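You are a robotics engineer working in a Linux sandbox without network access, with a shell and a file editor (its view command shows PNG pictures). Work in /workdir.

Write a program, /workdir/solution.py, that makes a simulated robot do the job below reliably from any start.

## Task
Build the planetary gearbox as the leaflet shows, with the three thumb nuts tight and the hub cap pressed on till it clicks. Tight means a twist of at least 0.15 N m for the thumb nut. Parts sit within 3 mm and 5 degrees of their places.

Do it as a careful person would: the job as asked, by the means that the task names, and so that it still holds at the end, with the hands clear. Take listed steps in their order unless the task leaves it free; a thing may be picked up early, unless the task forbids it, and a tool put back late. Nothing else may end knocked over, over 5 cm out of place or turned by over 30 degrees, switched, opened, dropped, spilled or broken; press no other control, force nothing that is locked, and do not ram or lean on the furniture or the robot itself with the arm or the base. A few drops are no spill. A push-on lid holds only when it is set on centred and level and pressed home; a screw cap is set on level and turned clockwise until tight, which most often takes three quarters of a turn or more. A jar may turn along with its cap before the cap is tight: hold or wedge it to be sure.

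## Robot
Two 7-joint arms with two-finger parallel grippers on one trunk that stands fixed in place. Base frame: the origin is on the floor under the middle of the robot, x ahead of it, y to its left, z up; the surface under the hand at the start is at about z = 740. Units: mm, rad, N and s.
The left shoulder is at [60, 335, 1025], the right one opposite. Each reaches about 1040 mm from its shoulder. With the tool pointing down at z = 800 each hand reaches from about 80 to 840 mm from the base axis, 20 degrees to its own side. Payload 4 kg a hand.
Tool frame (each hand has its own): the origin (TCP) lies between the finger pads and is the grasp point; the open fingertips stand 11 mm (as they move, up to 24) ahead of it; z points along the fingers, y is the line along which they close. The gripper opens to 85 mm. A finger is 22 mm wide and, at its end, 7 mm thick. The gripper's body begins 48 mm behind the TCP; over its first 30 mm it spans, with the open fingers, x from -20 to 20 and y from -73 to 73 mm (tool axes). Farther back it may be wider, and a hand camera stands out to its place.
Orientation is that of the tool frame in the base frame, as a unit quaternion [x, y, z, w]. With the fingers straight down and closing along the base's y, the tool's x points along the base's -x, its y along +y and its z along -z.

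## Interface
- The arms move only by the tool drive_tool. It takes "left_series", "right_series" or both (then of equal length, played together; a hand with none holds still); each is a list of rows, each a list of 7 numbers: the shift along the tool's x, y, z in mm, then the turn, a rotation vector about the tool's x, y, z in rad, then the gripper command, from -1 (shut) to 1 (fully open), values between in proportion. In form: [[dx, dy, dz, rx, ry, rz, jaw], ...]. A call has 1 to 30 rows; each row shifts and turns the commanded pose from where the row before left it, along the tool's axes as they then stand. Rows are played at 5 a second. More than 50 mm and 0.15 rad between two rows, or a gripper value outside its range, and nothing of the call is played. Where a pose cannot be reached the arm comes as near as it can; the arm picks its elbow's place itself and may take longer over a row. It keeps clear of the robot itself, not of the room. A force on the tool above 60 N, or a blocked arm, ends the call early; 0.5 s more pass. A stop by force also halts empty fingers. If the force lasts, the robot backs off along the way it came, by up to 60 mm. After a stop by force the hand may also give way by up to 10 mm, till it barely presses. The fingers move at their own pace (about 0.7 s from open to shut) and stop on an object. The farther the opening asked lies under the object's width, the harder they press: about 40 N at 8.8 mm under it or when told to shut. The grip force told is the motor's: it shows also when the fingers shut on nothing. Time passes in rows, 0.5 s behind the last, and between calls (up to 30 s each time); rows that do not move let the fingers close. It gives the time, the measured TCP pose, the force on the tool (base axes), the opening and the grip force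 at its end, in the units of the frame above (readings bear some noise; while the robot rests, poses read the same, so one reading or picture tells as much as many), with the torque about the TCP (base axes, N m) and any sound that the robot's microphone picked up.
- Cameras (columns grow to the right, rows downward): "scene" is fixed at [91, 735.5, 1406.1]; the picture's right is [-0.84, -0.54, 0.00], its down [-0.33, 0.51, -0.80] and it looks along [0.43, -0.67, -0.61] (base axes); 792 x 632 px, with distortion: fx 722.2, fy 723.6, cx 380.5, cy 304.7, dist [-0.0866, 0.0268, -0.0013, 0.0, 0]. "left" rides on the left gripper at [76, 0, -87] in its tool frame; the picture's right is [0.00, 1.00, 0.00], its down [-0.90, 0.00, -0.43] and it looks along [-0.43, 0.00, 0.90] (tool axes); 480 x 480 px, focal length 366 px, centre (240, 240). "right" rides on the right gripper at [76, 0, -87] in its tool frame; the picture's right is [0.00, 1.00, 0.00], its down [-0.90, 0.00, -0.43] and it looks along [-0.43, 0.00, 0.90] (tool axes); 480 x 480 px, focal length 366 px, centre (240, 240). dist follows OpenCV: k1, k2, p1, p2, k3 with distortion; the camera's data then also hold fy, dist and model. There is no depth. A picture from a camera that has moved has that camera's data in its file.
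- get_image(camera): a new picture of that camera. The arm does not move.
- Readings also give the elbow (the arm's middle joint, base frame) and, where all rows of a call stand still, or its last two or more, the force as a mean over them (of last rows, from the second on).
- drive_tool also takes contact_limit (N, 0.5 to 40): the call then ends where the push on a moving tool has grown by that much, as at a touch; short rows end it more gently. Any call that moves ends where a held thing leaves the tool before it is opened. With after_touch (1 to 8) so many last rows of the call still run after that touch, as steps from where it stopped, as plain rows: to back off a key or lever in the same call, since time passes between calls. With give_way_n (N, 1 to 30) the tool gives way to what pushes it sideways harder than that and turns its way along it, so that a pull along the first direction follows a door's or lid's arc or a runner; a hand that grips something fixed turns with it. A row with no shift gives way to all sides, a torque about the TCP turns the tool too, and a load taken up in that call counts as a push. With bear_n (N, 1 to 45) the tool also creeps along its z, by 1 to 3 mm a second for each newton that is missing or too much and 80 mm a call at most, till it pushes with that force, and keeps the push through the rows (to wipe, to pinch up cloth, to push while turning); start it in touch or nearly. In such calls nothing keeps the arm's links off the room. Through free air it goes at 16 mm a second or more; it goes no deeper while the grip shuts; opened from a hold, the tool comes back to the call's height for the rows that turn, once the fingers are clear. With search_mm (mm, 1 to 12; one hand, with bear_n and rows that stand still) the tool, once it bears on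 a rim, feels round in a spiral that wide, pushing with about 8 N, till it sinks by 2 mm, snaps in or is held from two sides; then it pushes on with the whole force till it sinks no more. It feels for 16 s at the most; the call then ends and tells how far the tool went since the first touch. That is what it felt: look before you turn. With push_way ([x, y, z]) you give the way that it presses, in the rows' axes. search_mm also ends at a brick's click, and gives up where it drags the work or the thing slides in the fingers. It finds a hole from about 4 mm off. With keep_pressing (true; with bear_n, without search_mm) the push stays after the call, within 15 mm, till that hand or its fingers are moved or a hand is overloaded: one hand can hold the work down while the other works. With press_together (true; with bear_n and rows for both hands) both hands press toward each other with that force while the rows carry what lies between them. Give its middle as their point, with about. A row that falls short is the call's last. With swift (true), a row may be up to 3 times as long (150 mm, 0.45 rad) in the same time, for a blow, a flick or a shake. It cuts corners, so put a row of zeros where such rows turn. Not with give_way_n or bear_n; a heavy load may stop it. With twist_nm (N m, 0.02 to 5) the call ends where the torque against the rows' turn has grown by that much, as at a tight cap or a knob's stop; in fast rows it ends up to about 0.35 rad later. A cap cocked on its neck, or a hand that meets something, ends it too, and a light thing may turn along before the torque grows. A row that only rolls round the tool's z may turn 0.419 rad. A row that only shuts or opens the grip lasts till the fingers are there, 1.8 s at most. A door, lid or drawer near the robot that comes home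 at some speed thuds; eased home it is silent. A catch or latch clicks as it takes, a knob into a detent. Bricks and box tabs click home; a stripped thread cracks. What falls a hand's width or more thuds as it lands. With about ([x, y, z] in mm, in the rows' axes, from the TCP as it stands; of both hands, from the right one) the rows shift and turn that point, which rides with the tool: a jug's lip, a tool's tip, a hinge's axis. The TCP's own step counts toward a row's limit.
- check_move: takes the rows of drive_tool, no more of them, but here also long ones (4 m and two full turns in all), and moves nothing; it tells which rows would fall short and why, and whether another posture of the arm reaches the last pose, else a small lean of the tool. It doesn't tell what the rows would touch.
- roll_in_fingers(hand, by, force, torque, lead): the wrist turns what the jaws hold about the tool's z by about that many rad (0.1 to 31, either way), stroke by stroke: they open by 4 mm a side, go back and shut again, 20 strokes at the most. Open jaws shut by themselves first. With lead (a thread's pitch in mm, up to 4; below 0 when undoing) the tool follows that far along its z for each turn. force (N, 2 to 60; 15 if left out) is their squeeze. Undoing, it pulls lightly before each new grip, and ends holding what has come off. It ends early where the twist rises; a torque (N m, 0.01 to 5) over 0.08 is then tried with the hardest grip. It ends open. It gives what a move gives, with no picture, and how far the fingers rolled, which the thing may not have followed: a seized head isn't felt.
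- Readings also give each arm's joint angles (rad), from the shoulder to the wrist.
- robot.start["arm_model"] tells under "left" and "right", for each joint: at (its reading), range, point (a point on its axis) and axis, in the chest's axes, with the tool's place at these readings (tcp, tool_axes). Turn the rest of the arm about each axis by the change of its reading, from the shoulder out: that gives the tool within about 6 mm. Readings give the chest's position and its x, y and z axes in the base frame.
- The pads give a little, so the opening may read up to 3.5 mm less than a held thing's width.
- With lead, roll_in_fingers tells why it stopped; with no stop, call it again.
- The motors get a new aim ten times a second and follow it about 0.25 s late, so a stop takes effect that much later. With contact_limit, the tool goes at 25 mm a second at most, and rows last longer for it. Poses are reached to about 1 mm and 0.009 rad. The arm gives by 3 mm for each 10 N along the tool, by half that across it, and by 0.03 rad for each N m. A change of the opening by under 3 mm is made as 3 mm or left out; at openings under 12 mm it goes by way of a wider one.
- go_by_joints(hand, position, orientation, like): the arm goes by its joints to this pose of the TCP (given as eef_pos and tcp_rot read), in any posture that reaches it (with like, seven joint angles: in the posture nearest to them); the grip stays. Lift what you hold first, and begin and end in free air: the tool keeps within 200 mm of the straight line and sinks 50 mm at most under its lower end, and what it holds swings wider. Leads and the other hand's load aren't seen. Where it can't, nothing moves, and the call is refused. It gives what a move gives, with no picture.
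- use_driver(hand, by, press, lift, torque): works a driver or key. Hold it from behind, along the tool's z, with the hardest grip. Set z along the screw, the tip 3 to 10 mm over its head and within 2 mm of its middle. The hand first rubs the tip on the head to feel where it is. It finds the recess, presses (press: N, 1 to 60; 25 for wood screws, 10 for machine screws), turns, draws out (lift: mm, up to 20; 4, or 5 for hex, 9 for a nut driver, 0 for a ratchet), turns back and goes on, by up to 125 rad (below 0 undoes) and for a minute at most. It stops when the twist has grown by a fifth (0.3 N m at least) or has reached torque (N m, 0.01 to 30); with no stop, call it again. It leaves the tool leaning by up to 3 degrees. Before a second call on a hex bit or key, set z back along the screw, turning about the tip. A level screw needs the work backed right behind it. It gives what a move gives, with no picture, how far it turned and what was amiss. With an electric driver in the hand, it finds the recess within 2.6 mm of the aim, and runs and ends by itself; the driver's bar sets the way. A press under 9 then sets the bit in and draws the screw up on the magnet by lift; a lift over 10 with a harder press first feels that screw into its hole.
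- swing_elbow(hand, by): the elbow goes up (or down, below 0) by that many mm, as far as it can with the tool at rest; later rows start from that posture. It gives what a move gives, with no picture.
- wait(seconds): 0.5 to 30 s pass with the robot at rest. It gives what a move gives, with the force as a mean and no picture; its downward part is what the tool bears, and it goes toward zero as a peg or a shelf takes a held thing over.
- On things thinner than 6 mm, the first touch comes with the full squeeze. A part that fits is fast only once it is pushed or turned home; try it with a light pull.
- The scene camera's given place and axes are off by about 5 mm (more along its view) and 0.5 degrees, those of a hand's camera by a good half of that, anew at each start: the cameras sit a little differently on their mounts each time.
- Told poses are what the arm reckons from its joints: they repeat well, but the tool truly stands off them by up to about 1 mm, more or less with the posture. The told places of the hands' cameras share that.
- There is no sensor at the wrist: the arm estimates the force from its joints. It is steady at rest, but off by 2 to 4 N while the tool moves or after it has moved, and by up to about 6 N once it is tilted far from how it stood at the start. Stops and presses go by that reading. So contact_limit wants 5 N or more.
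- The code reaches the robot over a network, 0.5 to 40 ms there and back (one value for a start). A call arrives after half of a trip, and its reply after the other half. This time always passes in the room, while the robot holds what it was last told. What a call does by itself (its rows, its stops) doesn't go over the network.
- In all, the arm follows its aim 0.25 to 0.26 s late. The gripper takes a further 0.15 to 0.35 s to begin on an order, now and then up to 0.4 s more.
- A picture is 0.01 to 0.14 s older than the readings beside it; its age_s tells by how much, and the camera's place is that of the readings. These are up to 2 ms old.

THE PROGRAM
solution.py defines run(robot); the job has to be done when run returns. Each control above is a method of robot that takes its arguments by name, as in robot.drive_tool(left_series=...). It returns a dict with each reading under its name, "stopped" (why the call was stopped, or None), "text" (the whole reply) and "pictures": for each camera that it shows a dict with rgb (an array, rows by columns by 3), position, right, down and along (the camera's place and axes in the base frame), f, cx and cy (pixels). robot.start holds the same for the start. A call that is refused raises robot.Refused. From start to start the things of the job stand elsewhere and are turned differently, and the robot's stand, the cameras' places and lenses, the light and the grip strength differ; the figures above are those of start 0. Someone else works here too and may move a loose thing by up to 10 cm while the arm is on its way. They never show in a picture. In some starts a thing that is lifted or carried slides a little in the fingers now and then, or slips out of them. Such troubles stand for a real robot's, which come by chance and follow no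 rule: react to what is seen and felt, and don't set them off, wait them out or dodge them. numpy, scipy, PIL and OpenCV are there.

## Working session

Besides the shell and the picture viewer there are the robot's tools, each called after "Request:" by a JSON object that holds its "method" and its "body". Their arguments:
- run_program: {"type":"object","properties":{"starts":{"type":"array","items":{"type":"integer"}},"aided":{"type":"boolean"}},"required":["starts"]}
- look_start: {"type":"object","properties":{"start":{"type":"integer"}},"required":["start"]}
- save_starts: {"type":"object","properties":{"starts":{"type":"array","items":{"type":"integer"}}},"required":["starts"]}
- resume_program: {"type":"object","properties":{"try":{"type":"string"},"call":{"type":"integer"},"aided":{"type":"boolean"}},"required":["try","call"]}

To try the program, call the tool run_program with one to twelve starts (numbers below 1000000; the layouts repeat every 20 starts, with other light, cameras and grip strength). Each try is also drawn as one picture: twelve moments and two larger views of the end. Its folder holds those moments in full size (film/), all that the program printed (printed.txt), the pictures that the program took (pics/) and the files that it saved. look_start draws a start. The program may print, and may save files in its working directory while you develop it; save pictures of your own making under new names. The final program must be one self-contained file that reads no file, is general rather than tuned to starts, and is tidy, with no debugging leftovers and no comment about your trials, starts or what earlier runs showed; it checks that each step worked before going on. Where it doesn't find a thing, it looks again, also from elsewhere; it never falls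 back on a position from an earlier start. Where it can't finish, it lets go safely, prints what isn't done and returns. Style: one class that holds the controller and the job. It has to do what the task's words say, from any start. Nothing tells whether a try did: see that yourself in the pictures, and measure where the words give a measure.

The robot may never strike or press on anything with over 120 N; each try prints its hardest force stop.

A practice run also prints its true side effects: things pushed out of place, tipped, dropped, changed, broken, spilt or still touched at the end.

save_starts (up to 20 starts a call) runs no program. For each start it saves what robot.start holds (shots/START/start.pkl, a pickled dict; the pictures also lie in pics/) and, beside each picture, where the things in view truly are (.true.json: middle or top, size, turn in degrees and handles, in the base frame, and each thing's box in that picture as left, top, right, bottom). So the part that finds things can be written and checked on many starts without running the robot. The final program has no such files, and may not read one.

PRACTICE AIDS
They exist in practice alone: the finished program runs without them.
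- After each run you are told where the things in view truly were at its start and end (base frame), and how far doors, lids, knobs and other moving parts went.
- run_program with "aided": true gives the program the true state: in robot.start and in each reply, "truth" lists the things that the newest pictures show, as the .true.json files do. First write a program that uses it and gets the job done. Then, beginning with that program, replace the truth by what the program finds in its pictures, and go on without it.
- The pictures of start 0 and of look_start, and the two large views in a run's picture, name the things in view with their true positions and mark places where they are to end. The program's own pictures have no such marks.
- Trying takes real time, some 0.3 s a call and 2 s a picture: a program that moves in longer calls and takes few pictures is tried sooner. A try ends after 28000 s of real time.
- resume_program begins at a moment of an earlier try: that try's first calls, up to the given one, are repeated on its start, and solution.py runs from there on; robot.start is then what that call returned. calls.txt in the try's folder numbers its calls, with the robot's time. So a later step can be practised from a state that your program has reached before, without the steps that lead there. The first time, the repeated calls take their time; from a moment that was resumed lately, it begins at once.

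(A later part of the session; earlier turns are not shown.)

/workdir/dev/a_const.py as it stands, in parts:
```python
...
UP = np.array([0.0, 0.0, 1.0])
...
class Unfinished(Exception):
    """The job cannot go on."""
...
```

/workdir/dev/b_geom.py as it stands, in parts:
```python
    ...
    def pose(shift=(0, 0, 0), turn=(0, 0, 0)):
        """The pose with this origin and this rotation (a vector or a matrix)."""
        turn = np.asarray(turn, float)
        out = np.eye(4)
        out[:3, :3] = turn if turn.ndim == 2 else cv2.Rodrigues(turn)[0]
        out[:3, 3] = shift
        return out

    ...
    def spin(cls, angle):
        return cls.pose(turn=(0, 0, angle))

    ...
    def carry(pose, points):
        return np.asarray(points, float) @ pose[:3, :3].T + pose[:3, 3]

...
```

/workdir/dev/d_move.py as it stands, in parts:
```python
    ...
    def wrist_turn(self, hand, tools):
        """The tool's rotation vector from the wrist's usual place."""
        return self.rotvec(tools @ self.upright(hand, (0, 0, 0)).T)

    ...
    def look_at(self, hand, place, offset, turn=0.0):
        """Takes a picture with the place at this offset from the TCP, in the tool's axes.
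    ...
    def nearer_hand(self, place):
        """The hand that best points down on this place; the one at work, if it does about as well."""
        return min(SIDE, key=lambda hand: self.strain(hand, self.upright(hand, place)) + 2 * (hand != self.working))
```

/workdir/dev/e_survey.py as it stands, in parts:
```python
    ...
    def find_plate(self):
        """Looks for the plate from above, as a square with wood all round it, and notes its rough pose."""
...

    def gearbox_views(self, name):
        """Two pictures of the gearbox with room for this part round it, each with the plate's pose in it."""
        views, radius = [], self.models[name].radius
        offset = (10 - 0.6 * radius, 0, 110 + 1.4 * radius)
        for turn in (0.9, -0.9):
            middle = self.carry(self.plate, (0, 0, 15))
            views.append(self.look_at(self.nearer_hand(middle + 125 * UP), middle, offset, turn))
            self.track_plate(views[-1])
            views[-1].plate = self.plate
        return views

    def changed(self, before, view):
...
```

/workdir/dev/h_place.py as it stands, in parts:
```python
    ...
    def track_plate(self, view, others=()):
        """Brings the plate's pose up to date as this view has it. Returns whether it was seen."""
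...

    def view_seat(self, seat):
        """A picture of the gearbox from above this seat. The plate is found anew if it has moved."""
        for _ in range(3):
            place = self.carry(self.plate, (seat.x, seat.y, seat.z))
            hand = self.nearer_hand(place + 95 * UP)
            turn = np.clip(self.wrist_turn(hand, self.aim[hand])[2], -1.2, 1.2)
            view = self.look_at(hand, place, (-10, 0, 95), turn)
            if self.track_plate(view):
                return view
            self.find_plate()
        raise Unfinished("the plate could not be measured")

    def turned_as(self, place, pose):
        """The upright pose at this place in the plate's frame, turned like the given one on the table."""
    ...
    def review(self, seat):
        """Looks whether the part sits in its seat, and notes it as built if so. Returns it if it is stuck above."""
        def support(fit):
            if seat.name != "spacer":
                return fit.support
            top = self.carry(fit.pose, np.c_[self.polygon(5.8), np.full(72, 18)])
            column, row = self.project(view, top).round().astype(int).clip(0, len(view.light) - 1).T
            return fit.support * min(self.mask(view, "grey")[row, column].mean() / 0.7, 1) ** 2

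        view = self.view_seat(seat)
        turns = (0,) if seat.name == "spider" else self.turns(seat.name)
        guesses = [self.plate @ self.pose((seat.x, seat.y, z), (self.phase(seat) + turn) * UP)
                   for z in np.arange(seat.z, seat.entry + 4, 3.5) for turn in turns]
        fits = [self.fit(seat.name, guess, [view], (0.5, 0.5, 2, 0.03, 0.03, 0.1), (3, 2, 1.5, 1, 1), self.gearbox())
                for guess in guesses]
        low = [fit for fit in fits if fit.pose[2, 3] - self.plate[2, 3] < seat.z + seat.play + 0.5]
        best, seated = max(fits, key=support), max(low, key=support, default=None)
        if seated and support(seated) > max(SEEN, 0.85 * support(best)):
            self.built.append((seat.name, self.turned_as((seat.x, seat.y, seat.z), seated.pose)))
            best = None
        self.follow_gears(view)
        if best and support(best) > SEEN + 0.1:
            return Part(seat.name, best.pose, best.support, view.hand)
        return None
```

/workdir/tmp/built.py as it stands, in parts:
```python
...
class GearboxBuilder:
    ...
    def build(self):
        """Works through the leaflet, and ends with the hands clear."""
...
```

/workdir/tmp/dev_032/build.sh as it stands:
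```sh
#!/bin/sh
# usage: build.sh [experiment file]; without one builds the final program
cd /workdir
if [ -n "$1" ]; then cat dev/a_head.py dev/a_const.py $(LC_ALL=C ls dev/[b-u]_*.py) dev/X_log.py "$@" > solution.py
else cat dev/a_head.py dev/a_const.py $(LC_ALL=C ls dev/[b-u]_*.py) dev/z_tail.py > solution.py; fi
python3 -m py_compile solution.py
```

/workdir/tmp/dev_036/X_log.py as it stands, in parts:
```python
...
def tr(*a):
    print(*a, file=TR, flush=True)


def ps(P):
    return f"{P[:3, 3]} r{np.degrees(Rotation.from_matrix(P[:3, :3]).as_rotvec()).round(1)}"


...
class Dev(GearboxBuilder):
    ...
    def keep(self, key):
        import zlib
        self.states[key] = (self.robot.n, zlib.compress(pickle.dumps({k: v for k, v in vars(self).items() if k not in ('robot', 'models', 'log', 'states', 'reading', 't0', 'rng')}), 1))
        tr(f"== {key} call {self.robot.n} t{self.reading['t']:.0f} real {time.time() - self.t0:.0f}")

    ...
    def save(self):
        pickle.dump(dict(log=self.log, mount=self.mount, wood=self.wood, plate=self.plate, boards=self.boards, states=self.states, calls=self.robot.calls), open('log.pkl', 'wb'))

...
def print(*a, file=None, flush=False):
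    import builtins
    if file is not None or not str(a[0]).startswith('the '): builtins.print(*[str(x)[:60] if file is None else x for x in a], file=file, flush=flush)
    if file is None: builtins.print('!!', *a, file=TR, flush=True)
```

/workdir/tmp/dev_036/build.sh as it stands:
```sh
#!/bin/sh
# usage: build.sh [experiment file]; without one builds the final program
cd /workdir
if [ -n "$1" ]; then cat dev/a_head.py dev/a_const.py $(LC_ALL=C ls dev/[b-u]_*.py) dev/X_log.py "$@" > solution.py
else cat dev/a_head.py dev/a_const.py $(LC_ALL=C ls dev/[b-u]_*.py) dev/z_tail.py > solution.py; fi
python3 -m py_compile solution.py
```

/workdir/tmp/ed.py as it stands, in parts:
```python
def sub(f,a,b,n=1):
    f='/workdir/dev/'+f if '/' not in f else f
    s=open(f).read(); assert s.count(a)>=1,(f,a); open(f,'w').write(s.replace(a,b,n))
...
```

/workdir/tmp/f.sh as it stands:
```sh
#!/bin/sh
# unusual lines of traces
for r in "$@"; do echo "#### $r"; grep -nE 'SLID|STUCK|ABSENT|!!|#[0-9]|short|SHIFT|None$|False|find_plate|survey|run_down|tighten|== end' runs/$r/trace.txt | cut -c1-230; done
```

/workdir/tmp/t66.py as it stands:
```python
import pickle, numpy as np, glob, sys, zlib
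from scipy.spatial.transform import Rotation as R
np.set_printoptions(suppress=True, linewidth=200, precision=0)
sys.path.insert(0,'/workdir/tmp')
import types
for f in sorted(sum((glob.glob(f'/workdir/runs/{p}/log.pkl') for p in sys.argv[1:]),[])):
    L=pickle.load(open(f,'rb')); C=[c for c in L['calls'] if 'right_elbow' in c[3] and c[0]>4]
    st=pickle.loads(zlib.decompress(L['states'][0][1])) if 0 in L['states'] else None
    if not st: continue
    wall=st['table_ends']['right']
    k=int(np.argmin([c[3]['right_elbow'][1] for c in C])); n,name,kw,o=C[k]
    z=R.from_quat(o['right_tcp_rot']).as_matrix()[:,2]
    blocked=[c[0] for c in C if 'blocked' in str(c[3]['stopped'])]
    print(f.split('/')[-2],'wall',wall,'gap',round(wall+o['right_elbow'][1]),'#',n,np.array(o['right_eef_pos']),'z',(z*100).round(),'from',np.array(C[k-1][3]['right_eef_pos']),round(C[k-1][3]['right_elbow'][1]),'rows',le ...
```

```bash
cd /workdir; python3 tmp/t66.py '041*'; cat tmp/t61.py | head -30; sh tmp/f.sh $(ls -d runs/041* | xargs -n1 basename) 2>&1 | cut -c1-200 | head -120
```

```text
041_start61 wall 584.0 gap 95 # 1017 [ 482. -360.  836.] z [ 20.  30. -93.] from [ 471. -349.  836.] -419 rows 3 
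041_start63 wall 682.0 gap 212 # 995 [ 485. -501.  851.] z [   1.   -0. -100.] from [641. -27. 881.] -180 rows 13 
041_start64 wall 732.0 gap 294 # 980 [ 303. -496.  799.] z [  -0.   -0. -100.] from [ 303. -496.  834.] -415 rows 7 
041_start68 wall 632.0 gap 248 # 963 [ 454. -454.  868.] z [   0.    0. -100.] from [535.  32. 899.] -121 rows 12 
041_start70 wall 632.0 gap 220 # 1106 [ 460. -414.  868.] z [   0.    0. -100.] from [643.  29. 899.] -141 rows 12 
041_start71 wall 730.0 gap 288 # 1061 [ 381. -469.  771.] z [   0.   -0. -100.] from [ 380. -469.  807.] -429 rows 7 
041_start73 wall 632.0 gap 166 # 1003 [ 600. -198.  789.] z [ 20.  75. -63.] from [ 608. -171.  766.] -456 rows 3 
041_start77 wall 780.0 gap 271 # 613 [ 295. -378.  775.] z [  3.  43. -90.] from [ 294. -393.  808.] -481 rows 7 
import pickle, numpy as np, glob, sys
np.set_printoptions(suppress=True, linewidth=200, precision=0)
for f in sorted(glob.glob('/workdir/runs/03[3467]*/log.pkl')+glob.glob('/workdir/runs/02[68]*/log.pkl')):
    L=pickle.load(open(f,'rb'))
    out=[]
    for h in ('left','right'):
        st=None
        for n,name,kw,o in L['calls']:
            if h+'_joint angles' not in o: continue
            q=np.degrees(o[h+'_joint angles']); s=(q[5]>0, q[1]>-25)
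            if s!=st and (st is not None or s!=(True,True)): out.append(f'{h} #{n} {name} {q.round()}')
            st=s
    g=[n for n,name,kw,o in L['calls'] if name=='go_by_joints']
    print(f.split('/')[-2], 'gbj', g, *out[:4], sep='\n    ' if out else ' ')
#### 041_start61
1:  find_plate v2 [606.09  93.43 740.  ] r[  0.    0.  -86.3]
2:  survey left v18 24
3:  survey right v18 53
33:  inspect v46 [623. 305. 756.] None
34:  inspect v48 [550. 483. 756.] None
35:  inspect v50 [601. 240. 756.] None
36:  inspect v52 [ 450. -265.  756.] None
49:    #187 t278 drive_tool {} pos[614.1 127.4 844.2] F[ 0.1  1.7 -0.2] w8.6 stop=stopped in row 11 (left hand): the held thing left the tool; the commanded pose is now the measured one
50:!! the sun is not in the fingers
51:  review v64 ABSENT [-0.38 -0.19 11.55] tilt 0.8 s0.10 []
53:  plan left SHIFT cost 6.8/0.5 open 33 turn [ -3.  -5. -16.] in tool [13.05  0.   39.27] to [430. 100. 740.] r[ 0.  0. 90.] turn [12. -0.  0.] 24s
55:  review v68 ABSENT [-0.04  0.13  1.07] tilt 0.7 s0.10 []
81:  pick v89 False w 52.6 grip 0.0
82:  review v90 ABSENT [-0.15  0.02  1.13] tilt 0.3 s0.17 [27, 23]
104:!! the ring is not in the fingers
105:  review v111 ABSENT [ 0.31 -0.42 -0.48] tilt 1.7 s0.14 [27, 23, 17, 18]
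107:  inspect v114 [573. -44. 749.] None
108:  survey right v118 52
168:  run_down left force 19.2 plate moved [0.91 1.27] 0.3
180:  plan left SHIFT cost 8.0/1.7 open 38 turn [  3. -12.  55.] in tool [10.87 -0.   29.7 ] to [430. 100. 740.] r[  0.   0. -60.] turn [ 12.  -2. -15.] 11s
182:  review v191 ABSENT [ 0.04  0.38 -0.2 ] tilt 0.1 s0.22 [26, 20, 17, 19]
194:  run_down left force 18.9 plate moved [-0.41 -1.1 ] -0.4
206:  plan left SHIFT cost 9.8/2.5 open 38 turn [ -6. -13. -34.] in tool [-5.87 -0.   29.7 ] to [470. 160. 740.] r[ 0.  0. 30.] turn [-12.   3. -30.] 9s
208:  review v224 ABSENT [-0.06 -0.03 -0.11] tilt 0.4 s0.22 [27, 21, 17, 19]
219:  run_down left force 19.3 plate moved [-0.53  0.83] -1.1
231:  plan right SHIFT cost 14.0/6.3 open 63 turn [ 17. -12.   3.] in tool [28.39  0.   35.18] to [430.  60. 740.] r[ 0.  0. 60.] turn [-54. -22.  41.] 14s
233:  review v256 ABSENT [0.38 0.43 1.49] tilt 1.5 s0.20 [27, 20, 19, 20]
252:    #1097 HEARD snap
257:!! The gearbox is built.
258:== end call 1117 t1681 real 3610
#### 041_start63
1:  find_plate v2 [649.67 -24.51 740.  ] r[  0.    0.  -82.7]
2:  survey left v18 24
3:  survey right v18 44
40:  held v50 shift [-0.06 -0.15 -1.14] turn [-0.1 -2.9 -0.2] s0.67 SLID
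57:  pick v65 False w 52.8 grip 0.0
58:  review v66 ABSENT [ 0.1  -0.39  1.01] tilt 0.2 s0.17 [10]
60:  inspect v68 [492. 336. 756.] None
79:  survey left v89 38
121:  plan left SHIFT cost 15.0/7.6 open 27 turn [ 45.  -1. -11.] in tool [-3.99 -0.   31.86] to [470. -20. 740.] r[0. 0. 0.] turn [-50.  13. -28.] 14s
123:  review v127 ABSENT [-0.23 -0.45 -0.42] tilt 1.4 s0.32 [10, 5, 2, 5]
152:  run_down right force 18.7 plate moved [-0.94 -0.55] -0.8
172:  run_down right force 19.4 plate moved [-0.77 -1.16] 0.3
186:    #813 t1120 drive_tool {} pos[ 508.8 -177.9  837.3] F[ 0.  -1.1 -0.4] w12.7 stop=stopped in row 8 (right hand): the held thing left the tool; the commanded pose is now the measured one
187:!! the nut is not in the fingers
188:  review v205 ABSENT [-0.13 -0.07 -0.45] tilt 0.8 s0.27 [10, 5, 3, 5]
199:  run_down right force 18.9 plate moved [-1.    0.62] -0.6
225:    #1012 HEARD snap
230:!! The gearbox is built.
231:== end call 1032 t1430 real 3180
#### 041_start64
1:  find_plate v2 [445.2  -64.97 740.  ] r[  0.    0.  -89.2]
2:  survey left v18 44
3:  survey right v18 63
43:  plan left SHIFT cost 9.5/1.6 open 33 turn [20. -4. 54.] in tool [18.9   0.   37.37] to [290.   0. 740.] r[0. 0. 0.] turn [34. -0.  0.] 21s
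45:  review v57 ABSENT [0.04 0.05 7.31] tilt 0.5 s0.12 []
124:    #426 t585 drive_tool {} pos[ 505.1 -404.7  801.6] F[0.1 1.9 0. ] w51.2 stop=stopped in row 1 (right hand): the held thing left the tool; the commanded pose is now the measured one
125:!! the spider is not in the fingers
126:  review v128 ABSENT [-0.03  0.08 -1.37] tilt 1.0 s0.27 [30, 16, 15, 15]
138:  plan right SHIFT cost 8.4/0.9 open 38 turn [-11.   5. -45.] in tool [ 0.87  0.   27.7 ] to [ 570. -100.  740.] r[ 0.  0. 60.] turn [-12.   0.  -0.] 4s
140:  review v141 ABSENT [ 0.26 -0.26  8.69] tilt 0.4 s0.24 [30, 17, 15, 15]
154:  run_down right force 20.8 plate moved [ 0.06 -0.78] -2.0
166:  plan right SHIFT cost 8.9/0.8 open 38 turn [ -9.   9. -90.] in tool [ 0.87  0.   27.7 ] to [ 570. -160.  740.] r[  0.   0. 120.] turn [-12.  -2.  15.] 4s
168:  review v173 ABSENT [-0.03 -0.15 -0.77] tilt 0.1 s0.30 [0, 17, 15, 16]
179:  run_down right force 20.4 plate moved [-1.65  0.27] -0.9
191:  plan right SHIFT cost 7.9/0.6 open 38 turn [-11.   5. -45.] in tool [10.87  0.   26.7 ] to [570. -80. 740.] r[ 0.  0. 60.] turn [-12.   0.  -0.] 5s
193:  review v206 ABSENT [-0.11 -0.19 -0.68] tilt 0.9 s0.29 [30, 17, 15, 15]
205:  run_down right force 21.1 plate moved [-0.87 -1.78] -0.7
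233:    #1031 HEARD snap
236:!! The gearbox is built.
237:== end call 1039 t1428 real 2986
#### 041_start68
1:  find_plate v2 [529.21  33.79 740.  ] r[  -0.   -0. -108.]
2:  survey left v18 28
3:  survey right v18 52
44:  plan left SHIFT cost 8.7/0.8 open 33 turn [-10.   7. -10.] in tool [13.05  0.   39.27] to [330.   0. 740.] r[ 0.  0. 30.] turn [12. -0. -0.] 22s
46:  review v56 ABSENT [-0.23 -0.06  6.8 ] tilt 0.8 s0.11 []
67:  plan left SHIFT cost 9.2/0.5 open 53.2 turn [-3.  4. 16.] in tool [10.46 -0.   25.14] to [670. 340. 740.] r[  0.   0. -30.] turn [ 12.  -2. -15.] 13s
69:  review v77 ABSENT [-0.11 -0.23  0.5 ] tilt 0.9 s0.17 [20, 25]
104:  held v107 shift [0.92 0.01 2.23] turn [ 0.1  6.9 -0.7] s0.71 SLID
118:  plan left SHIFT cost 14.6/6.4 open 27 turn [34. 39. 83.] in tool [-2.14  0.   32.78] to [630. 140. 740.] r[  -0.   -0. -120.] turn [-43.  -6.  14.] 13s
120:  review v122 ABSENT [ 0.32 -0.39 -1.08] tilt 1.6 s0.38 [19, 24, 25, 25]
134:  held v135 shift [ 0.04  0.69 -1.15] turn [-2.3  0.3  0.4] s0.60 SLID
150:  run_down right force 17.7 plate moved [-0.35 -1.21] -1.4
162:  plan right SHIFT cost 9.6/1.4 open 38 turn [-15.  -6. -50.] in tool [10.66  0.   30.11] to [390. -40. 740.] r[ 0.  0. 90.] turn [-24.   3. -15.] 9s
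164:  review v170 ABSENT [ 0.07  0.21 -0.54] tilt 0.5 s0.27 [20, 24, 25, 26]
175:  run_down right force 19.2 plate moved [-0.27 -0.77] -0.2
196:  run_down right force 18.6 plate moved [-0.55 -1.53] -0.1
217:  plan right SHIFT cost 29.4/7.1 open 35 turn [-47.  -7.  16.] in tool [-0.77 -0.   16.81] to [302.66   1.97 751.  ] r[-49.   84.9 -69.3] turn [ 30. -39. -99.] 7s
219:  review v238 ABSENT [0.12 0.06 0.09] tilt 0.3 s0.09 [25, 23, 23, 24]
222:  plan right SHIFT cost 28.1/6.4 open 35 turn [ 39. -51. -95.] in tool [ 0.67  0.   17.95] to [331.97  27.34 751.  ] r[ 74.1  74.1 -90.7] turn [-34.   4. -15.] 8s
224:  review v243 ABSENT [0.03 0.1  4.03] tilt 0.1 s0.09 [25, 23, 23, 26]
227:  plan left SHIFT cost 14.6/7.0 open 35 turn [ 39.  -1. -16.] in tool [-7.19  0.   29.94] to [390.  80. 740.] r[  0.   0. 150.] turn [-30. -53. 111.] 16s
230:  review v249 ABSENT [-0.03  0.04  6.51] tilt 0.1 s0.07 [25, 23, 23, 25]
242:    #1157 HEARD snap
245:!! The gearbox is built.
246:== end call 1167 t1592 real 3250
#### 041_start70
1:  find_plate v2 [644.02  20.57 740.  ] r[  0.   0. -19.]
2:  survey left v18 29
3:  survey right v18 50
81:    #269 t352 drive_tool {} pos[ 539.1 -120.4  832.2] F[0.4 0.5 0.3] w2.0 stop=stopped in row 6 (right hand): the held thing left the tool; the commanded pose is now the measured one
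82:!! the ring is not in the fingers
83:  review v88 ABSENT [-0.06  0.99  3.36] tilt 3.1 s0.17 [1, 15, 14, 14]
106:    #342 t473 drive_tool {} pos[597.3 133.  838.1] F[-2.6  1.   1.6] w2.7 stop=stopped in row 8 (left hand): the held thing left the tool; the commanded pose is now the measured one
107:!! the spacer is not in the fingers
108:  review v110 ABSENT [-0.36  0.04 -0.5 ] tilt 1.2 s0.37 [1, 13, 14, 16]
113:    #358 t495 drive_tool {} pos[600.5  78.7 839.3] F[-3.1  1.7  2.4] w2.3 stop=stopped in row 9 (left hand): the held thing left the tool; the commanded pose is now the measured one
114:!! the spacer is not in the fingers
115:  review v115 ABSENT [-0.35  0.23 -0.02] tilt 0.5 s0.37 [1, 13, 14, 16]
121:  held v120 shift [-0.16 -0.11  1.84] turn [ 0.   1.2 -0.1] s0.66 SLID
146:    #452 t621 drive_tool {} pos[ 443.9 -239.5  806.6] F[ 0.2  0.8 -1.2] w13.3 stop=stopped in row 1 (right hand): the held thing left the tool; the commanded pose is now the measured one
147:!! the nut is not in the fingers
148:  review v143 ABSENT [-0.08 -0.1   5.44] tilt 1.2 s0.32 [1, 13, 14, 16]
159:  run_down left force 18.5 plate moved [-0.17  1.04] -0.7
185:  run_down right force 19.0 plate moved [-1.86 -0.07] -0.4
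203:  plan right SHIFT cost 8.7/1.1 open 38 turn [-13.  -5. -55.] in tool [12.66  0.   29.11] to [450.   0. 740.] r[  0.   0. 120.] turn [-24.   0.  -0.] 8s
205:  review v208 ABSENT [0.28 0.11 0.63] tilt 0.2 s0.27 [1, 13, 14, 16]
216:  run_down right force 18.8 plate moved [ 0.17 -0.25] -0.2
```

View /workdir/runs/041_start73/film.png

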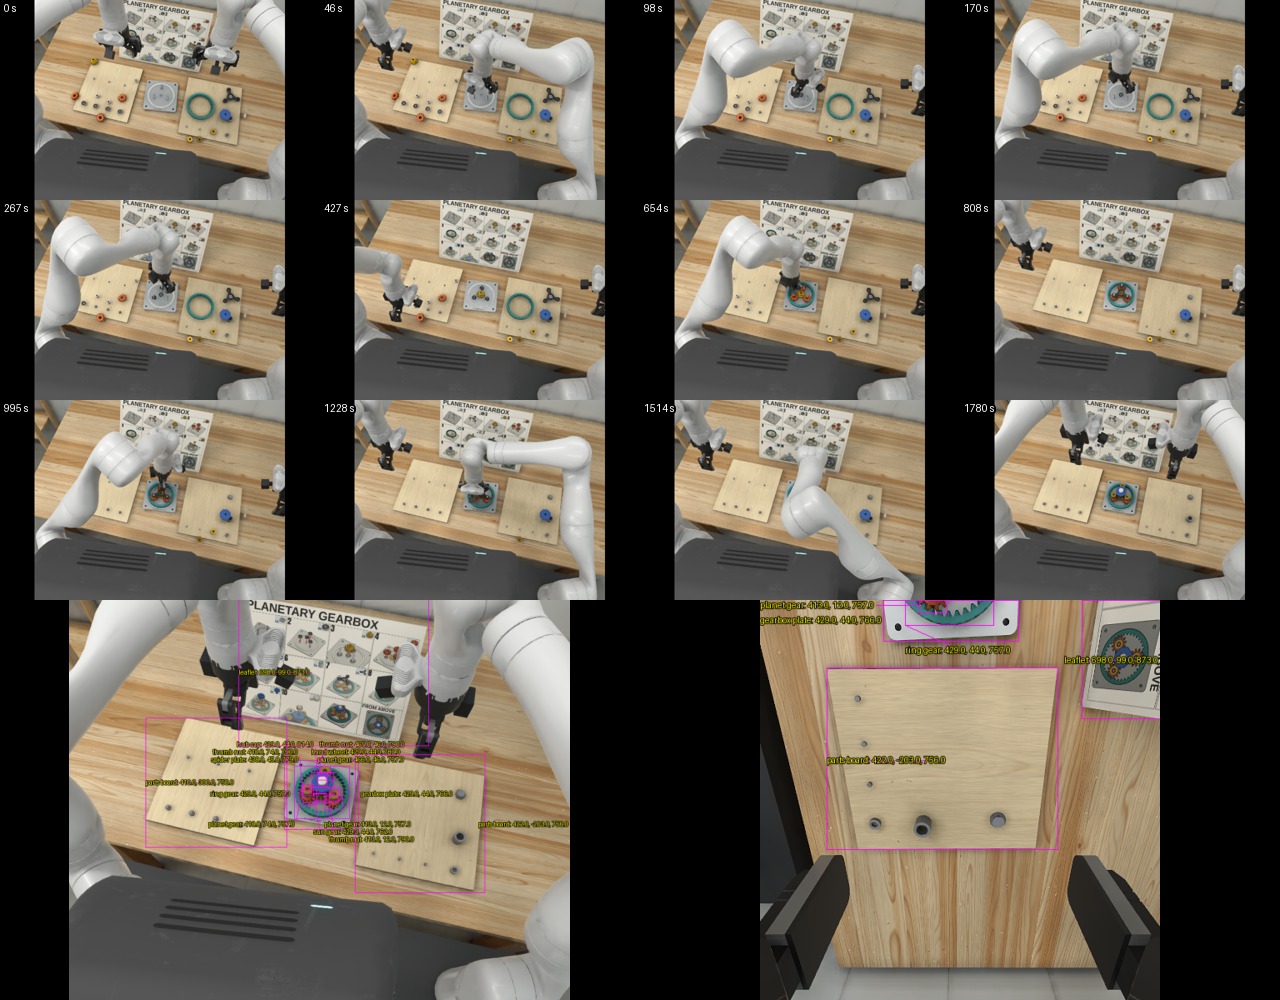

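```bash
cd /workdir; sh tmp/f.sh 041_start71 041_start73 041_start77 2>&1 | cut -c1-180 | grep -v -E "survey|find_plate|run_down" | head -100
```

```text
#### 041_start71
49:  plan left SHIFT cost 8.0/0.5 open 33 turn [-9. -1. -5.] in tool [13.05  0.   39.27] to [430. -40. 740.] r[ 0.  0. 30.] turn [12. -0. -0.] 23s
51:  review v59 ABSENT [0.17 0.39 8.02] tilt 0.8 s0.13 []
118:  inspect v119 [469. 617. 756.] None
231:    #1086 HEARD snap
234:!! The gearbox is built.
235:== end call 1095 t1465 real 3394
#### 041_start73
15:  inspect v30 [355. 337. 756.] None
16:  inspect v32 [337. 276. 756.] None
17:  inspect v34 [480. 183. 756.] None
18:  inspect v36 [ 388. -292.  756.] None
20:  plan left SHIFT cost 10.5/2.7 open 35 turn [10.  8. 73.] in tool [ 9.73  0.   25.55] to [550. 120. 740.] r[  0.   0. -60.] turn [12. -0. -0.] 4s
22:  review v40 ABSENT [ 0.02 -0.03 30.7 ] tilt 0.3 s0.13 []
34:  plan left SHIFT cost 10.8/2.8 open 35 turn [  9.  11. 101.] in tool [ 9.73  0.   25.55] to [290.   0. 740.] r[ -0.  -0. -90.] turn [12. -0.  0.] 6s
36:  review v53 ABSENT [-0.01 -0.08 42.08] tilt 0.3 s0.08 []
40:  pick v57 False w 35.5 grip 0.0
41:  review v58 ABSENT [-0.2  -0.03 40.7 ] tilt 0.3 s0.09 []
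53:  plan left SHIFT cost 10.6/2.6 open 35 turn [  7.  13. 120.] in tool [ 9.73 -0.   25.55] to [270.  60. 740.] r[ -0.  -0. -90.] turn [12.  2. 15.] 6s
55:  review v71 ABSENT [ 0.02  0.18 31.08] tilt 0.2 s0.10 []
71:!! the sun does not lie well in the fingers
72:  review v87 ABSENT [-0.16  0.3   6.68] tilt 0.9 s0.11 []
84:  plan left SHIFT cost 11.5/2.1 open 53.2 turn [21.  8. 76.] in tool [11.77  0.   24.41] to [270.  80. 740.] r[  0.   0. -60.] turn [43.  6. 14.] 14s
86:  review v100 ABSENT [-0.16 -0.09  1.39] tilt 0.3 s0.16 [10]
107:  plan left SHIFT cost 11.1/0.9 open 53.2 turn [-7.  6. 21.] in tool [ 9.46 -0.   24.14] to [590. 500. 740.] r[  0.   0. -30.] turn [12.  2. 15.] 11s
109:  review v121 ABSENT [-0.01  0.07  3.57] tilt 0.5 s0.16 [10, 5, 5]
134:  held v143 shift [0.09 0.16 1.49] turn [ 0.2  1.2 -0.4] s0.45 SLID
159:  held v166 shift [ 0.22  0.44 -1.17] turn [-1.7  0.2  0.4] s0.58 SLID
195:    #788 t1091 drive_tool {} pos[ 317.2 -210.3  839.2] F[-1.1  1.  -1.4] w12.7 stop=stopped in row 3 (right hand): the held thing left the tool; the commanded pose is now the m
196:!! the nut is not in the fingers
197:  review v205 ABSENT [-0.24  0.31 10.06] tilt 1.4 s0.24 [9, 4, 6, 7]
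224:  plan right SHIFT cost 11.1/2.4 open 38 turn [ -5.  18. 103.] in tool [-11.99  -0.    25.56] to [ 610. -160.  740.] r[  0.   0. 180.] turn [ 51.  -7. -14.] 9s
226:  review v239 ABSENT [ 0.07  0.55 -0.4 ] tilt 0.3 s0.25 [10, 4, 6, 6]
260:  inspect v276 [ 388. -292.  756.] None
262:  plan right SHIFT cost 22.9/0.4 open 35 turn [-0. 10. -3.] in tool [15.25  0.   21.12] to [550.  107.6 751. ] r[ 87.8 -23.5  23.5] turn [-0.  0. -0.] 10s
264:  review v280 ABSENT [ 0.38  0.05 10.41] tilt 0.5 s0.11 [8, 6, 7, 9]
267:  plan left SHIFT cost 18.0/9.9 open 35 turn [ 46. -13.   6.] in tool [-1.31  0.   30.89] to [550. 100. 740.] r[ 0.  0. 60.] turn [-43.  -6.  14.] 11s
269:  review v286 ABSENT [-0.06  0.    0.53] tilt 0.1 s0.05 [7, 7, 5, 8]
279:    #1289 HEARD snap
282:!! The gearbox is built.
283:== end call 1297 t1780 real 3571
#### 041_start77
15:  inspect v30 [352.  21. 756.] None
16:  inspect v32 [423. 295. 756.] None
115:  plan left SHIFT cost 14.9/6.9 open 27 turn [-57.  -1.  14.] in tool [-0.97  0.   32.66] to [ 630. -100.  740.] r[  0.   0. 120.] turn [ 31. -18. -58.] 15s
117:  review v122 ABSENT [-0.58 -0.23  7.03] tilt 2.6 s0.27 [11, 3, 5, 3]
160:  plan right SHIFT cost 9.6/3.0 open 38 turn [  18.   25. -115.] in tool [15.14  0.   29.47] to [ 630. -180.  740.] r[  0.   0. 150.] turn [-43.  -0.   0.] 12s
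162:  review v168 ABSENT [ 0.44  0.17 -0.87] tilt 1.0 s0.25 [12, 3, 5, 3]
227:    #1018 HEARD snap
230:!! The gearbox is built.
231:== end call 1026 t1407 real 3111
```

```bash
cd /workdir; for r in runs/041*; do printf "\n$r"; grep -E "run_down|twist|hard" $r/trace.txt | awk '/run_down/{printf "\n %s %s |",$2,$4;next} /twist/{printf " %s",$2;next} /hard/{printf " (h%s)",$2;next}'; done; sed -i "s#runs/03\[3467\]\*/log.pkl')+glob.glob('/workdir/runs/02\[68\]\*/log.pkl')#runs/'+sys.argv[1]+'/log.pkl')#" tmp/t61.py; python3 tmp/t61.py '041*'
```

```text
runs/041_start61
 left 19.2 | 0.104 (h19.7) 0.101 (h18.8) 0.101 0.210
 left 18.9 | 0.100 (h19.5) 0.099 (h19.9) 0.109 0.196
 left 19.3 | 0.111 (h19.8) 0.115 (h19.6) 0.116 0.231
runs/041_start63
 right 18.7 | 0.099 (h20.6) 0.095 (h19.9) 0.096 0.230
 right 19.4 | 0.104 (h19.8) 0.107 (h20.0) 0.104 0.240
 right 18.9 | 0.102 (h19.3) 0.100 (h19.5) 0.100 0.231
runs/041_start64
 right 20.8 | 0.117 (h21.8) 0.115 (h22.1) 0.117 0.200
 right 20.4 | 0.109 (h21.7) 0.106 (h21.1) 0.109 0.204
 right 21.1 | 0.114 (h21.6) 0.114 (h21.7) 0.115 0.225
runs/041_start68
 right 17.7 | 0.107 (h23.7) 0.116 (h23.4) 0.130 0.243
 right 19.2 | 0.117 (h24.1) 0.127 (h23.4) 0.128 0.247
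 right 18.6 | 0.103 (h24.1) 0.103 (h23.4) 0.118 0.232
runs/041_start70
 left 18.5 | 0.096 (h39.8) 0.171 (h39.6) 0.165 0.162 0.170 0.163 0.174
 right 19.0 | 0.106 (h39.4) 0.179 (h39.7) 0.172 0.173 0.183 0.176 0.169
 right 18.8 | 0.098 (h39.5) 0.187 (h40.4) 0.180 0.178 0.180 0.176 0.177
runs/041_start71
 right 16.9 | 0.105 (h35.0) 0.135 (h35.5) 0.143 0.186 0.183 0.185 0.195
 right 18.4 | 0.095 (h35.7) 0.132 (h36.0) 0.145 0.192
 right 17.2 | 0.093 (h36.2) 0.133 (h35.7) 0.137 0.183 0.188 0.182 0.183
runs/041_start73
 left 15.4 | 0.090 (h27.0) 0.109 (h27.1) 0.115 0.171 0.173 0.168 0.177
 right 15.1 | 0.069 (h26.1) 0.121 (h26.8) 0.143 0.188 0.188 0.192
 right 15.6 | 0.096 (h26.7) 0.146 (h26.4) 0.167 0.210
runs/041_start77
 right 18.0 | 0.094 (h37.5) 0.200
 right 17.0 | 0.087 (h37.6) 0.182 (h37.7) 0.188 0.181 0.181 0.182 0.188
 right 18.3 | 0.086 (h38.3) 0.191041_start61 gbj [2, 4]
041_start63 gbj [2, 4]
041_start64 gbj [2, 4]
041_start68 gbj [2, 4]
041_start70 gbj [2, 4]
041_start71 gbj [2, 4]
041_start73 gbj [2, 4]
041_start77 gbj [2, 4]
```

```bash
cd /workdir; cat dev/S.py dev/SF.py; cat dev/X_log.py
```

```text
class Stress(Dev):
    """drops parts on their way on purpose"""
    def setup(self, first, seed, p=0.75, most=1, near=0.15):
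        self.rng, self.first, self.p, self.most, self.near, self.drops = np.random.default_rng(seed), first, p, most, near, {}

    def insert(self, hand, seat):
        k, rng = len(self.built), self.rng
        if k >= self.first and self.drops.get(k, 0) < self.most and rng.random() < self.p:
            self.drops[k] = self.drops.get(k, 0) + 1
            target, _ = self.placing(hand, seat, self.held.pose)
            end = self.over(target, max(HOVER, seat.entry + 10))
            start = self.lifted(self.aim[hand], max(self.rise(hand, self.aim[hand]), 0))
            way = (start - end)[:3, 3] * (1, 1, 0); far = np.linalg.norm(way); way /= far
            if rng.random() < self.near and seat.name not in ('spacer', 'nut', 'cap'):
                at = self.pose(way * rng.uniform(3, 75) + np.r_[rng.normal(0, 6, 2), 0]) @ end
                self.reach(hand, at); go, step = 12, 4
            else:
                poses = [start] + self.path(hand, start, end, 5)
                at = poses[int(rng.uniform(0, max(1 - 130 / far, 0)) * (len(poses) - 1))]
                self.travel(hand, at, step=30, rest=1); go, step = 75, 25
            tr('  DROP', seat.name, go, (self.tool(hand) @ self.held.pose)[:3, 3], (np.linalg.inv(self.plate) @ self.tool(hand) @ self.held.pose)[:3, 3])
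            self.move(hand, self.pose(-way * go) @ self.aim[hand], opening=self.held.width + 9, step=step, rest=1)
        return super().insert(hand, seat)

    def twist(self, hand, seat):
        return 1.0


def run(robot):
    g = Stress(robot)
    import os, re
    seed = int(abs(robot.start['left_eef_pos'][0] * 10 + robot.start['right_eef_pos'][1] * 100))
    tr('cwd', os.getcwd(), seed)
    g.setup((0, 0, 4, 9)[seed % 4], seed)
    try:
        g.build()
    except Exception as e:
        tr('!! CRASH', traceback.format_exc()); print('CRASH', repr(e)[:200])
    finally:
        g.keep('end')
        g.save()


import pickle, time, traceback, functools
np.set_printoptions(suppress=True, linewidth=200, precision=2)
TR = open('trace.txt', 'w')


def tr(*a):
    print(*a, file=TR, flush=True)


def ps(P):
    return f"{P[:3, 3]} r{np.degrees(Rotation.from_matrix(P[:3, :3]).as_rotvec()).round(1)}"


class Tap:
    def __init__(s, robot):
        s.r, s.n, s.start, s.Refused, s.calls = robot, 0, dict(robot.start), robot.Refused, []

    def __getattr__(s, name):
        def f(**kw):
            out = getattr(s.r, name)(**kw)
            s.n += 1
            if name != 'get_image':
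                h = kw.get('hand') or ('left' if 'left_series' in kw else 'right')
                s.calls.append((s.n, name, kw, {k: v for k, v in out.items() if k != 'pictures'}))
                o = {k: v for k, v in kw.items() if not k.endswith('series') and k != 'hand'}
                if out.get('heard'): tr(f"    #{s.n} HEARD {out['heard']}")
                if name != 'check_move' and out.get('stopped') and 'as much as was asked' not in out['stopped']:
                    tr(f"    #{s.n} t{out['t']:.0f} {name} {o} pos{np.array(out[h + '_eef_pos'])} F{np.array(out[h + '_force'])} w{out[h + '_width']} stop={str(out['stopped'])[:int(s.__dict__.get('chars', 110))]}")
            return out
        return f


class Dev(GearboxBuilder):
    def __init__(self, robot):
        super().__init__(Tap(robot))
        self.log, self.tag, self.states, self.t0 = [], '', {}, time.time()

    def make_view(self, hand, picture, tool, width):
        v = super().make_view(hand, picture, tool, width)
        import sys
        f, names = sys._getframe(2), []
        while f and len(names) < 3:
            names.append(f.f_code.co_name); f = f.f_back
        self.log.append(dict(hand=hand, rgb=cv2.imencode('.png', picture['rgb'])[1], f=picture['f'], cx=picture['cx'], cy=picture['cy'], tool=tool, width=width,
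                             tag=(self.tag, *names), t=self.reading['t'], plate=self.plate, built=list(self.built), held=self.held and dict(vars(self.held)), call=self.robot.n))
        return v

    def keep(self, key):
        import zlib
        self.states[key] = (self.robot.n, zlib.compress(pickle.dumps({k: v for k, v in vars(self).items() if k not in ('robot', 'models', 'log', 'states', 'reading', 't0', 'rng')}), 1))
        tr(f"== {key} call {self.robot.n} t{self.reading['t']:.0f} real {time.time() - self.t0:.0f}")

    def restore(self, run, key):
        import zlib
        n, st = pickle.load(open(f'/workdir/runs/{run}/log.pkl', 'rb'))['states'][key]
        vars(self).update(pickle.loads(zlib.decompress(st) if st[0] == 0x78 else st)); self.robot.n = n
        self.reading = self.robot.r.wait(seconds=0.5); self.robot.n += 1

    def save(self):
        pickle.dump(dict(log=self.log, mount=self.mount, wood=self.wood, plate=self.plate, boards=self.boards, states=self.states, calls=self.robot.calls), open('log.pkl', 'wb'))

    def v(self):
        return f'v{len(self.log) - 1}'

    def install(self, seat):
        self.tag = seat.name
        self.keep(len(self.built)); tr(seat.name)
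        return super().install(seat)

    def fasten(self, seat):
        self.keep(f'f{len(self.built) - 1}')
        return super().fasten(seat)

    def survey(self, views):
        super().survey(views); tr('  survey', views[0].hand, self.v(), len(self.sightings))

    def find_plate(self):
        super().find_plate(); tr('  find_plate', self.v(), ps(self.plate))

    def inspect(self, name, place, *a):
        p = super().inspect(name, place, *a)
        tr('  inspect', self.v(), place.round(), p and f'{p.pose[:3, 3]} tilt {np.degrees(self.tilt(p.pose)):.0f} s{p.support:.2f}')
        return p

    def find_fallen(self, name, earlier):
        t = time.time(); p = super().find_fallen(name, earlier)
        tr('  fallen', self.v(), p and f'{(np.linalg.inv(self.plate) @ p.pose)[:3, 3]} tilt {np.degrees(self.tilt(p.pose)):.0f} s{p.support:.2f}', f'{time.time() - t:.0f}s')
        return p

    def within_reach(self, hand, *goals):
        r = super().within_reach(hand, *goals)
        if not r: tr('  short', hand, self.robot.calls[-1][3]['text'][22:150])
        return r

    def choose_plan(self, part, seat):
        t = time.time(); p = super().choose_plan(part, seat); hold = p.hold; W = p.part.pose @ hold.tool
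        tr(f'  plan {hold.hand} {"seats" if p.seats else "SHIFT"} cost {p.cost:.1f}/{hold.cost:.1f} open {hold.opening} turn {np.degrees(self.wrist_turn(hold.hand, W)).round()} in tool {np.linalg.inv(hold.tool)[:3, 3]}',
           '' if p.seats else f'to {ps(p.goal)} turn {np.degrees(self.wrist_turn(hold.hand, p.goal @ hold.tool)).round()} {time.time() - t:.0f}s')
        return p

    def pick(self, part, hold):
        ok = super().pick(part, hold)
        tr('  pick', self.v(), ok, 'w', self.width(hold.hand), 'grip', self.reading[hold.hand + '_grasp_force'])
        return ok

    def measure_held(self, view):
        a = self.held.pose
        r = super().measure_held(view); b = self.held.pose
        d, w = b[:3, 3] - a[:3, 3], np.degrees(self.rotvec(b @ np.linalg.inv(a)))
        tr('  held', self.v(), 'shift', d, 'turn', w.round(1), f's{r.support:.2f}', 'SLID' if np.abs(d).max() > 1 or abs(w[1]) > 2 else '')
        return r

    def track_plate(self, view, *o):
        a = self.plate
        r = super().track_plate(view, *o); d, w = self.plate[:3, 3] - a[:3, 3], np.degrees(self.rotvec(self.plate @ np.linalg.inv(a)))
        if not r or np.abs(d).max() > 1.2 or abs(w[2]) > .7: tr('  plate', self.v(), d, w, r)
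        return r

    def off(self, hand, target):
        T = self.tool(hand)
        return (T[:3, :3].T @ (T @ self.held.pose - self.plate @ target)[:3, 3])[:2]

    def lower(self, hand, seat, target):
        o = self.off(hand, target)
        super().lower(hand, seat, target)
        tr(f'  lower gap {self.gap(hand, target):.1f}', o, self.off(hand, target), 'turn', np.degrees(self.wrist_turn(hand, self.tool(hand))).round())

    def wriggle(self, hand, seat, target):
        super().wriggle(hand, seat, target)
        if seat.name in WRIGGLES: tr(f'  wriggle gap {self.gap(hand, target):.1f}')

    def review(self, seat):
        n = len(self.built); fits = []; orig = self.fit
        def fit(name, *a, **k):
            f = orig(name, *a, **k)
            if name == seat.name and a[2][2] == 2: fits.append(f)
            return f
        self.fit = fit
        try: r = super().review(seat)
        finally: del self.fit
        b = max(fits, key=lambda f: f.support)
        tr('  review', self.v(), 'SEATED' if len(self.built) > n else 'STUCK' if r else 'ABSENT', (np.linalg.inv(self.plate) @ b.pose)[:3, 3] - (seat.x, seat.y, seat.z), f'tilt {np.degrees(self.tilt(b.pose)):.1f} s{b.support:.2f}', [round(float(np.degrees(self.yaw(p)) % 30)) for n, p in self.built if n in ('sun', 'planet')])
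        return r

    def watch_nut(self, hand, *args):
        z, a = super().watch_nut(hand, *args)
        self.nuts = getattr(self, 'nuts', '') + f' {z:.1f}/{np.degrees(a) % 30:.1f}'
        return z, a

    def twist(self, hand, seat):
        q = super().twist(hand, seat); tr(f'  twist {q:.3f}', self.v(), self.nuts.split()[-1], 'plate', self.plate[:2, 3], f'{np.degrees(self.yaw(self.plate)):.1f}')
        return q

    def turn_nut(self, hand, seat, z, angle, opening, *a):
        f = super().turn_nut(hand, seat, z, angle, opening, *a)
        if not opening: tr(f'  hard {f} by {np.degrees(angle):.0f}')
        return f

    def run_down(self, hand, seat):
        p = self.plate; self.nuts = ''
        try: q = super().run_down(hand, seat)
        finally: tr('   ', self.nuts)
        tr(f'  run_down {hand} force {q[1] / SLIP_LEVER:.1f} plate moved', (self.plate - p)[:2, 3], f'{np.degrees(self.yaw(self.plate) - self.yaw(p)):.1f}')
        return q

    def press_on(self, hand, tool, force):
        super().press_on(hand, tool, force); tr('  pressed', self.reading[hand + '_force'], 'Q', self.reading[hand + '_ft_torque'][2], (self.tool(hand) - tool)[:3, 3], (self.aim[hand] - tool)[:3, 3])


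def print(*a, file=None, flush=False):
    import builtins
    if file is not None or not str(a[0]).startswith('the '): builtins.print(*[str(x)[:60] if file is None else x for x in a], file=file, flush=flush)
    if file is None: builtins.print('!!', *a, file=TR, flush=True)
```

```bash
cd /workdir; grep -h -E "  plate v.*False" runs/0{33,34,36,37,41}*/trace.txt | wc -l; grep -E "  plate v.*False" runs/0{33,34,36,37,41}*/trace.txt | head; echo; grep -E "pick v[0-9]+ False" -A3 runs/0{36,41}*/trace.txt | cut -c1-150 | head -80
```

```text
1
runs/034_start53/trace.txt:  plate v193 [0. 0. 0.] [-0. -0. -0.] False

runs/036_start18/trace.txt:  pick v55 False w 32.8 grip 0.1
runs/036_start18/trace.txt-  review v56 ABSENT [0.02 0.01 7.34] tilt 0.3 s0.13 []
runs/036_start18/trace.txt-  fallen v57 None 2s
runs/036_start18/trace.txt-  inspect v59 [381. 408. 753.] [417.89 456.58 739.88] tilt 0 s0.54
--
runs/036_start19/trace.txt:  pick v60 False w 32.8 grip 0.0
runs/036_start19/trace.txt-  review v61 ABSENT [-0.15  0.11  7.22] tilt 0.7 s0.11 []
runs/036_start19/trace.txt-  fallen v63 None 34s
runs/036_start19/trace.txt-  inspect v64 [429.  80. 752.] None
--
runs/041_start61/trace.txt:  pick v89 False w 52.6 grip 0.0
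runs/041_start61/trace.txt-  review v90 ABSENT [-0.15  0.02  1.13] tilt 0.3 s0.17 [27, 23]
runs/041_start61/trace.txt-  fallen v91 None 2s
runs/041_start61/trace.txt-  inspect v93 [509. 420. 756.] [534.93 363.04 748.87] tilt 0 s0.52
--
runs/041_start63/trace.txt:  pick v65 False w 52.8 grip 0.0
runs/041_start63/trace.txt-  review v66 ABSENT [ 0.1  -0.39  1.01] tilt 0.2 s0.17 [10]
runs/041_start63/trace.txt-  fallen v67 None 9s
runs/041_start63/trace.txt-  inspect v68 [492. 336. 756.] None
--
runs/041_start73/trace.txt:  pick v57 False w 35.5 grip 0.0
runs/041_start73/trace.txt-  review v58 ABSENT [-0.2  -0.03 40.7 ] tilt 0.3 s0.09 []
runs/041_start73/trace.txt-  fallen v59 None 4s
runs/041_start73/trace.txt-  inspect v61 [289.  -1. 743.] [240.27 -34.61 739.75] tilt 0 s0.70
```

```bash
cd /workdir; cp -r dev tmp/dev_041; cat tmp/ed.py; PYTHONPATH=tmp python3 - <<'E'
from ed import *
sub('dev/e_survey.py', '''    def gearbox_views(self, name):
        """Two pictures of the gearbox with room for this part round it, each with the plate's pose in it."""
        views, radius = [], self.models[name].radius
        offset = (10 - 0.6 * radius, 0, 110 + 1.4 * radius)
        for turn in (0.9, -0.9):
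            middle = self.carry(self.plate, (0, 0, 15))
            views.append(self.look_at(self.nearer_hand(middle + 125 * UP), middle, offset, turn))
            self.track_plate(views[-1])
            views[-1].plate = self.plate
        return views
''', '''    def view_gearbox(self, spot, offset, turns):
        """A picture of a spot on the plate, with the plate's pose in it. The plate is found anew if it has moved.

        turns are the least and the greatest turn of the wrist for it.
        """
        for _ in range(3):
            place = self.carry(self.plate, spot)
            hand = self.nearer_hand(place + min(offset[2], 125) * UP)
            view = self.look_at(hand, place, offset, np.clip(self.wrist_turn(hand, self.aim[hand])[2], *turns))
            if self.track_plate(view):
                view.plate = self.plate
                return view
            self.find_plate()
        raise Unfinished("the plate could not be measured")

    def gearbox_views(self, name):
        """Two pictures of the gearbox with room for this part round it."""
        radius = self.models[name].radius
        offset = (10 - 0.6 * radius, 0, 110 + 1.4 * radius)
        return [self.view_gearbox((0, 0, 15), offset, (turn, turn)) for turn in (0.9, -0.9)]
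''')
sub('dev/h_place.py', '''    def view_seat(self, seat):
        """A picture of the gearbox from above this seat. The plate is found anew if it has moved."""
        for _ in range(3):
            place = self.carry(self.plate, (seat.x, seat.y, seat.z))
            hand = self.nearer_hand(place + 95 * UP)
            turn = np.clip(self.wrist_turn(hand, self.aim[hand])[2], -1.2, 1.2)
            view = self.look_at(hand, place, (-10, 0, 95), turn)
            if self.track_plate(view):
                return view
            self.find_plate()
        raise Unfinished("the plate could not be measured")

''', '')
sub('dev/h_place.py', "view = self.view_seat(seat)", "view = self.view_gearbox((seat.x, seat.y, seat.z), (-10, 0, 95), (-1.2, 1.2))")
E
cat > dev/P.py <<'E'


class Moved(Dev):
    """corrupts the believed place of the plate"""
    def upset(self, where, p):
        if self.rng.random() < p:
            a, d = self.rng.uniform(0, 6.28), self.rng.uniform(15, 90)
            shift = np.array([np.cos(a) * 0.6, np.sin(a), 0]) * d
            tr('  UPSET', where, shift, 'true', ps(self.plate))
            self.plate = self.pose(shift) @ self.plate @ self.spin(self.rng.normal(0, 0.1))

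    def install(self, seat):
        self.upset('install', 0.2)
        return super().install(seat)

    def insert(self, hand, seat):
        self.upset('insert', 0.15)
        return super().insert(hand, seat)

    def fasten(self, seat):
        self.upset('fasten', 0.3)
        return super().fasten(seat)

    def twist(self, hand, seat):
        return 1.0
E
cat > dev/PF.py <<'E'


def run(robot):
    seed = int(abs(robot.start['left_eef_pos'][0] * 10 + robot.start['right_eef_pos'][1] * 100))
    g = Moved(robot)
    g.rng = np.random.default_rng(seed)
    try:
        g.build()
    except Exception as e:
        tr('!! CRASH', traceback.format_exc()); print('CRASH', repr(e)[:200])
    finally:
        g.keep('end')
        g.save()
E
grep -n view_seat dev/*.py; sh dev/build.sh dev/P.py dev/PF.py
```

```text
def sub(f,a,b,n=1):
    f='/workdir/dev/'+f if '/' not in f else f
    s=open(f).read(); assert s.count(a)>=1,(f,a); open(f,'w').write(s.replace(a,b,n))
def between(f,a,b,new):
    f='/workdir/dev/'+f if '/' not in f else f
    s=open(f).read(); i=s.index(a); j=s.index(b,i) if b else len(s); open(f,'w').write(s[:i]+new+s[j:])
```

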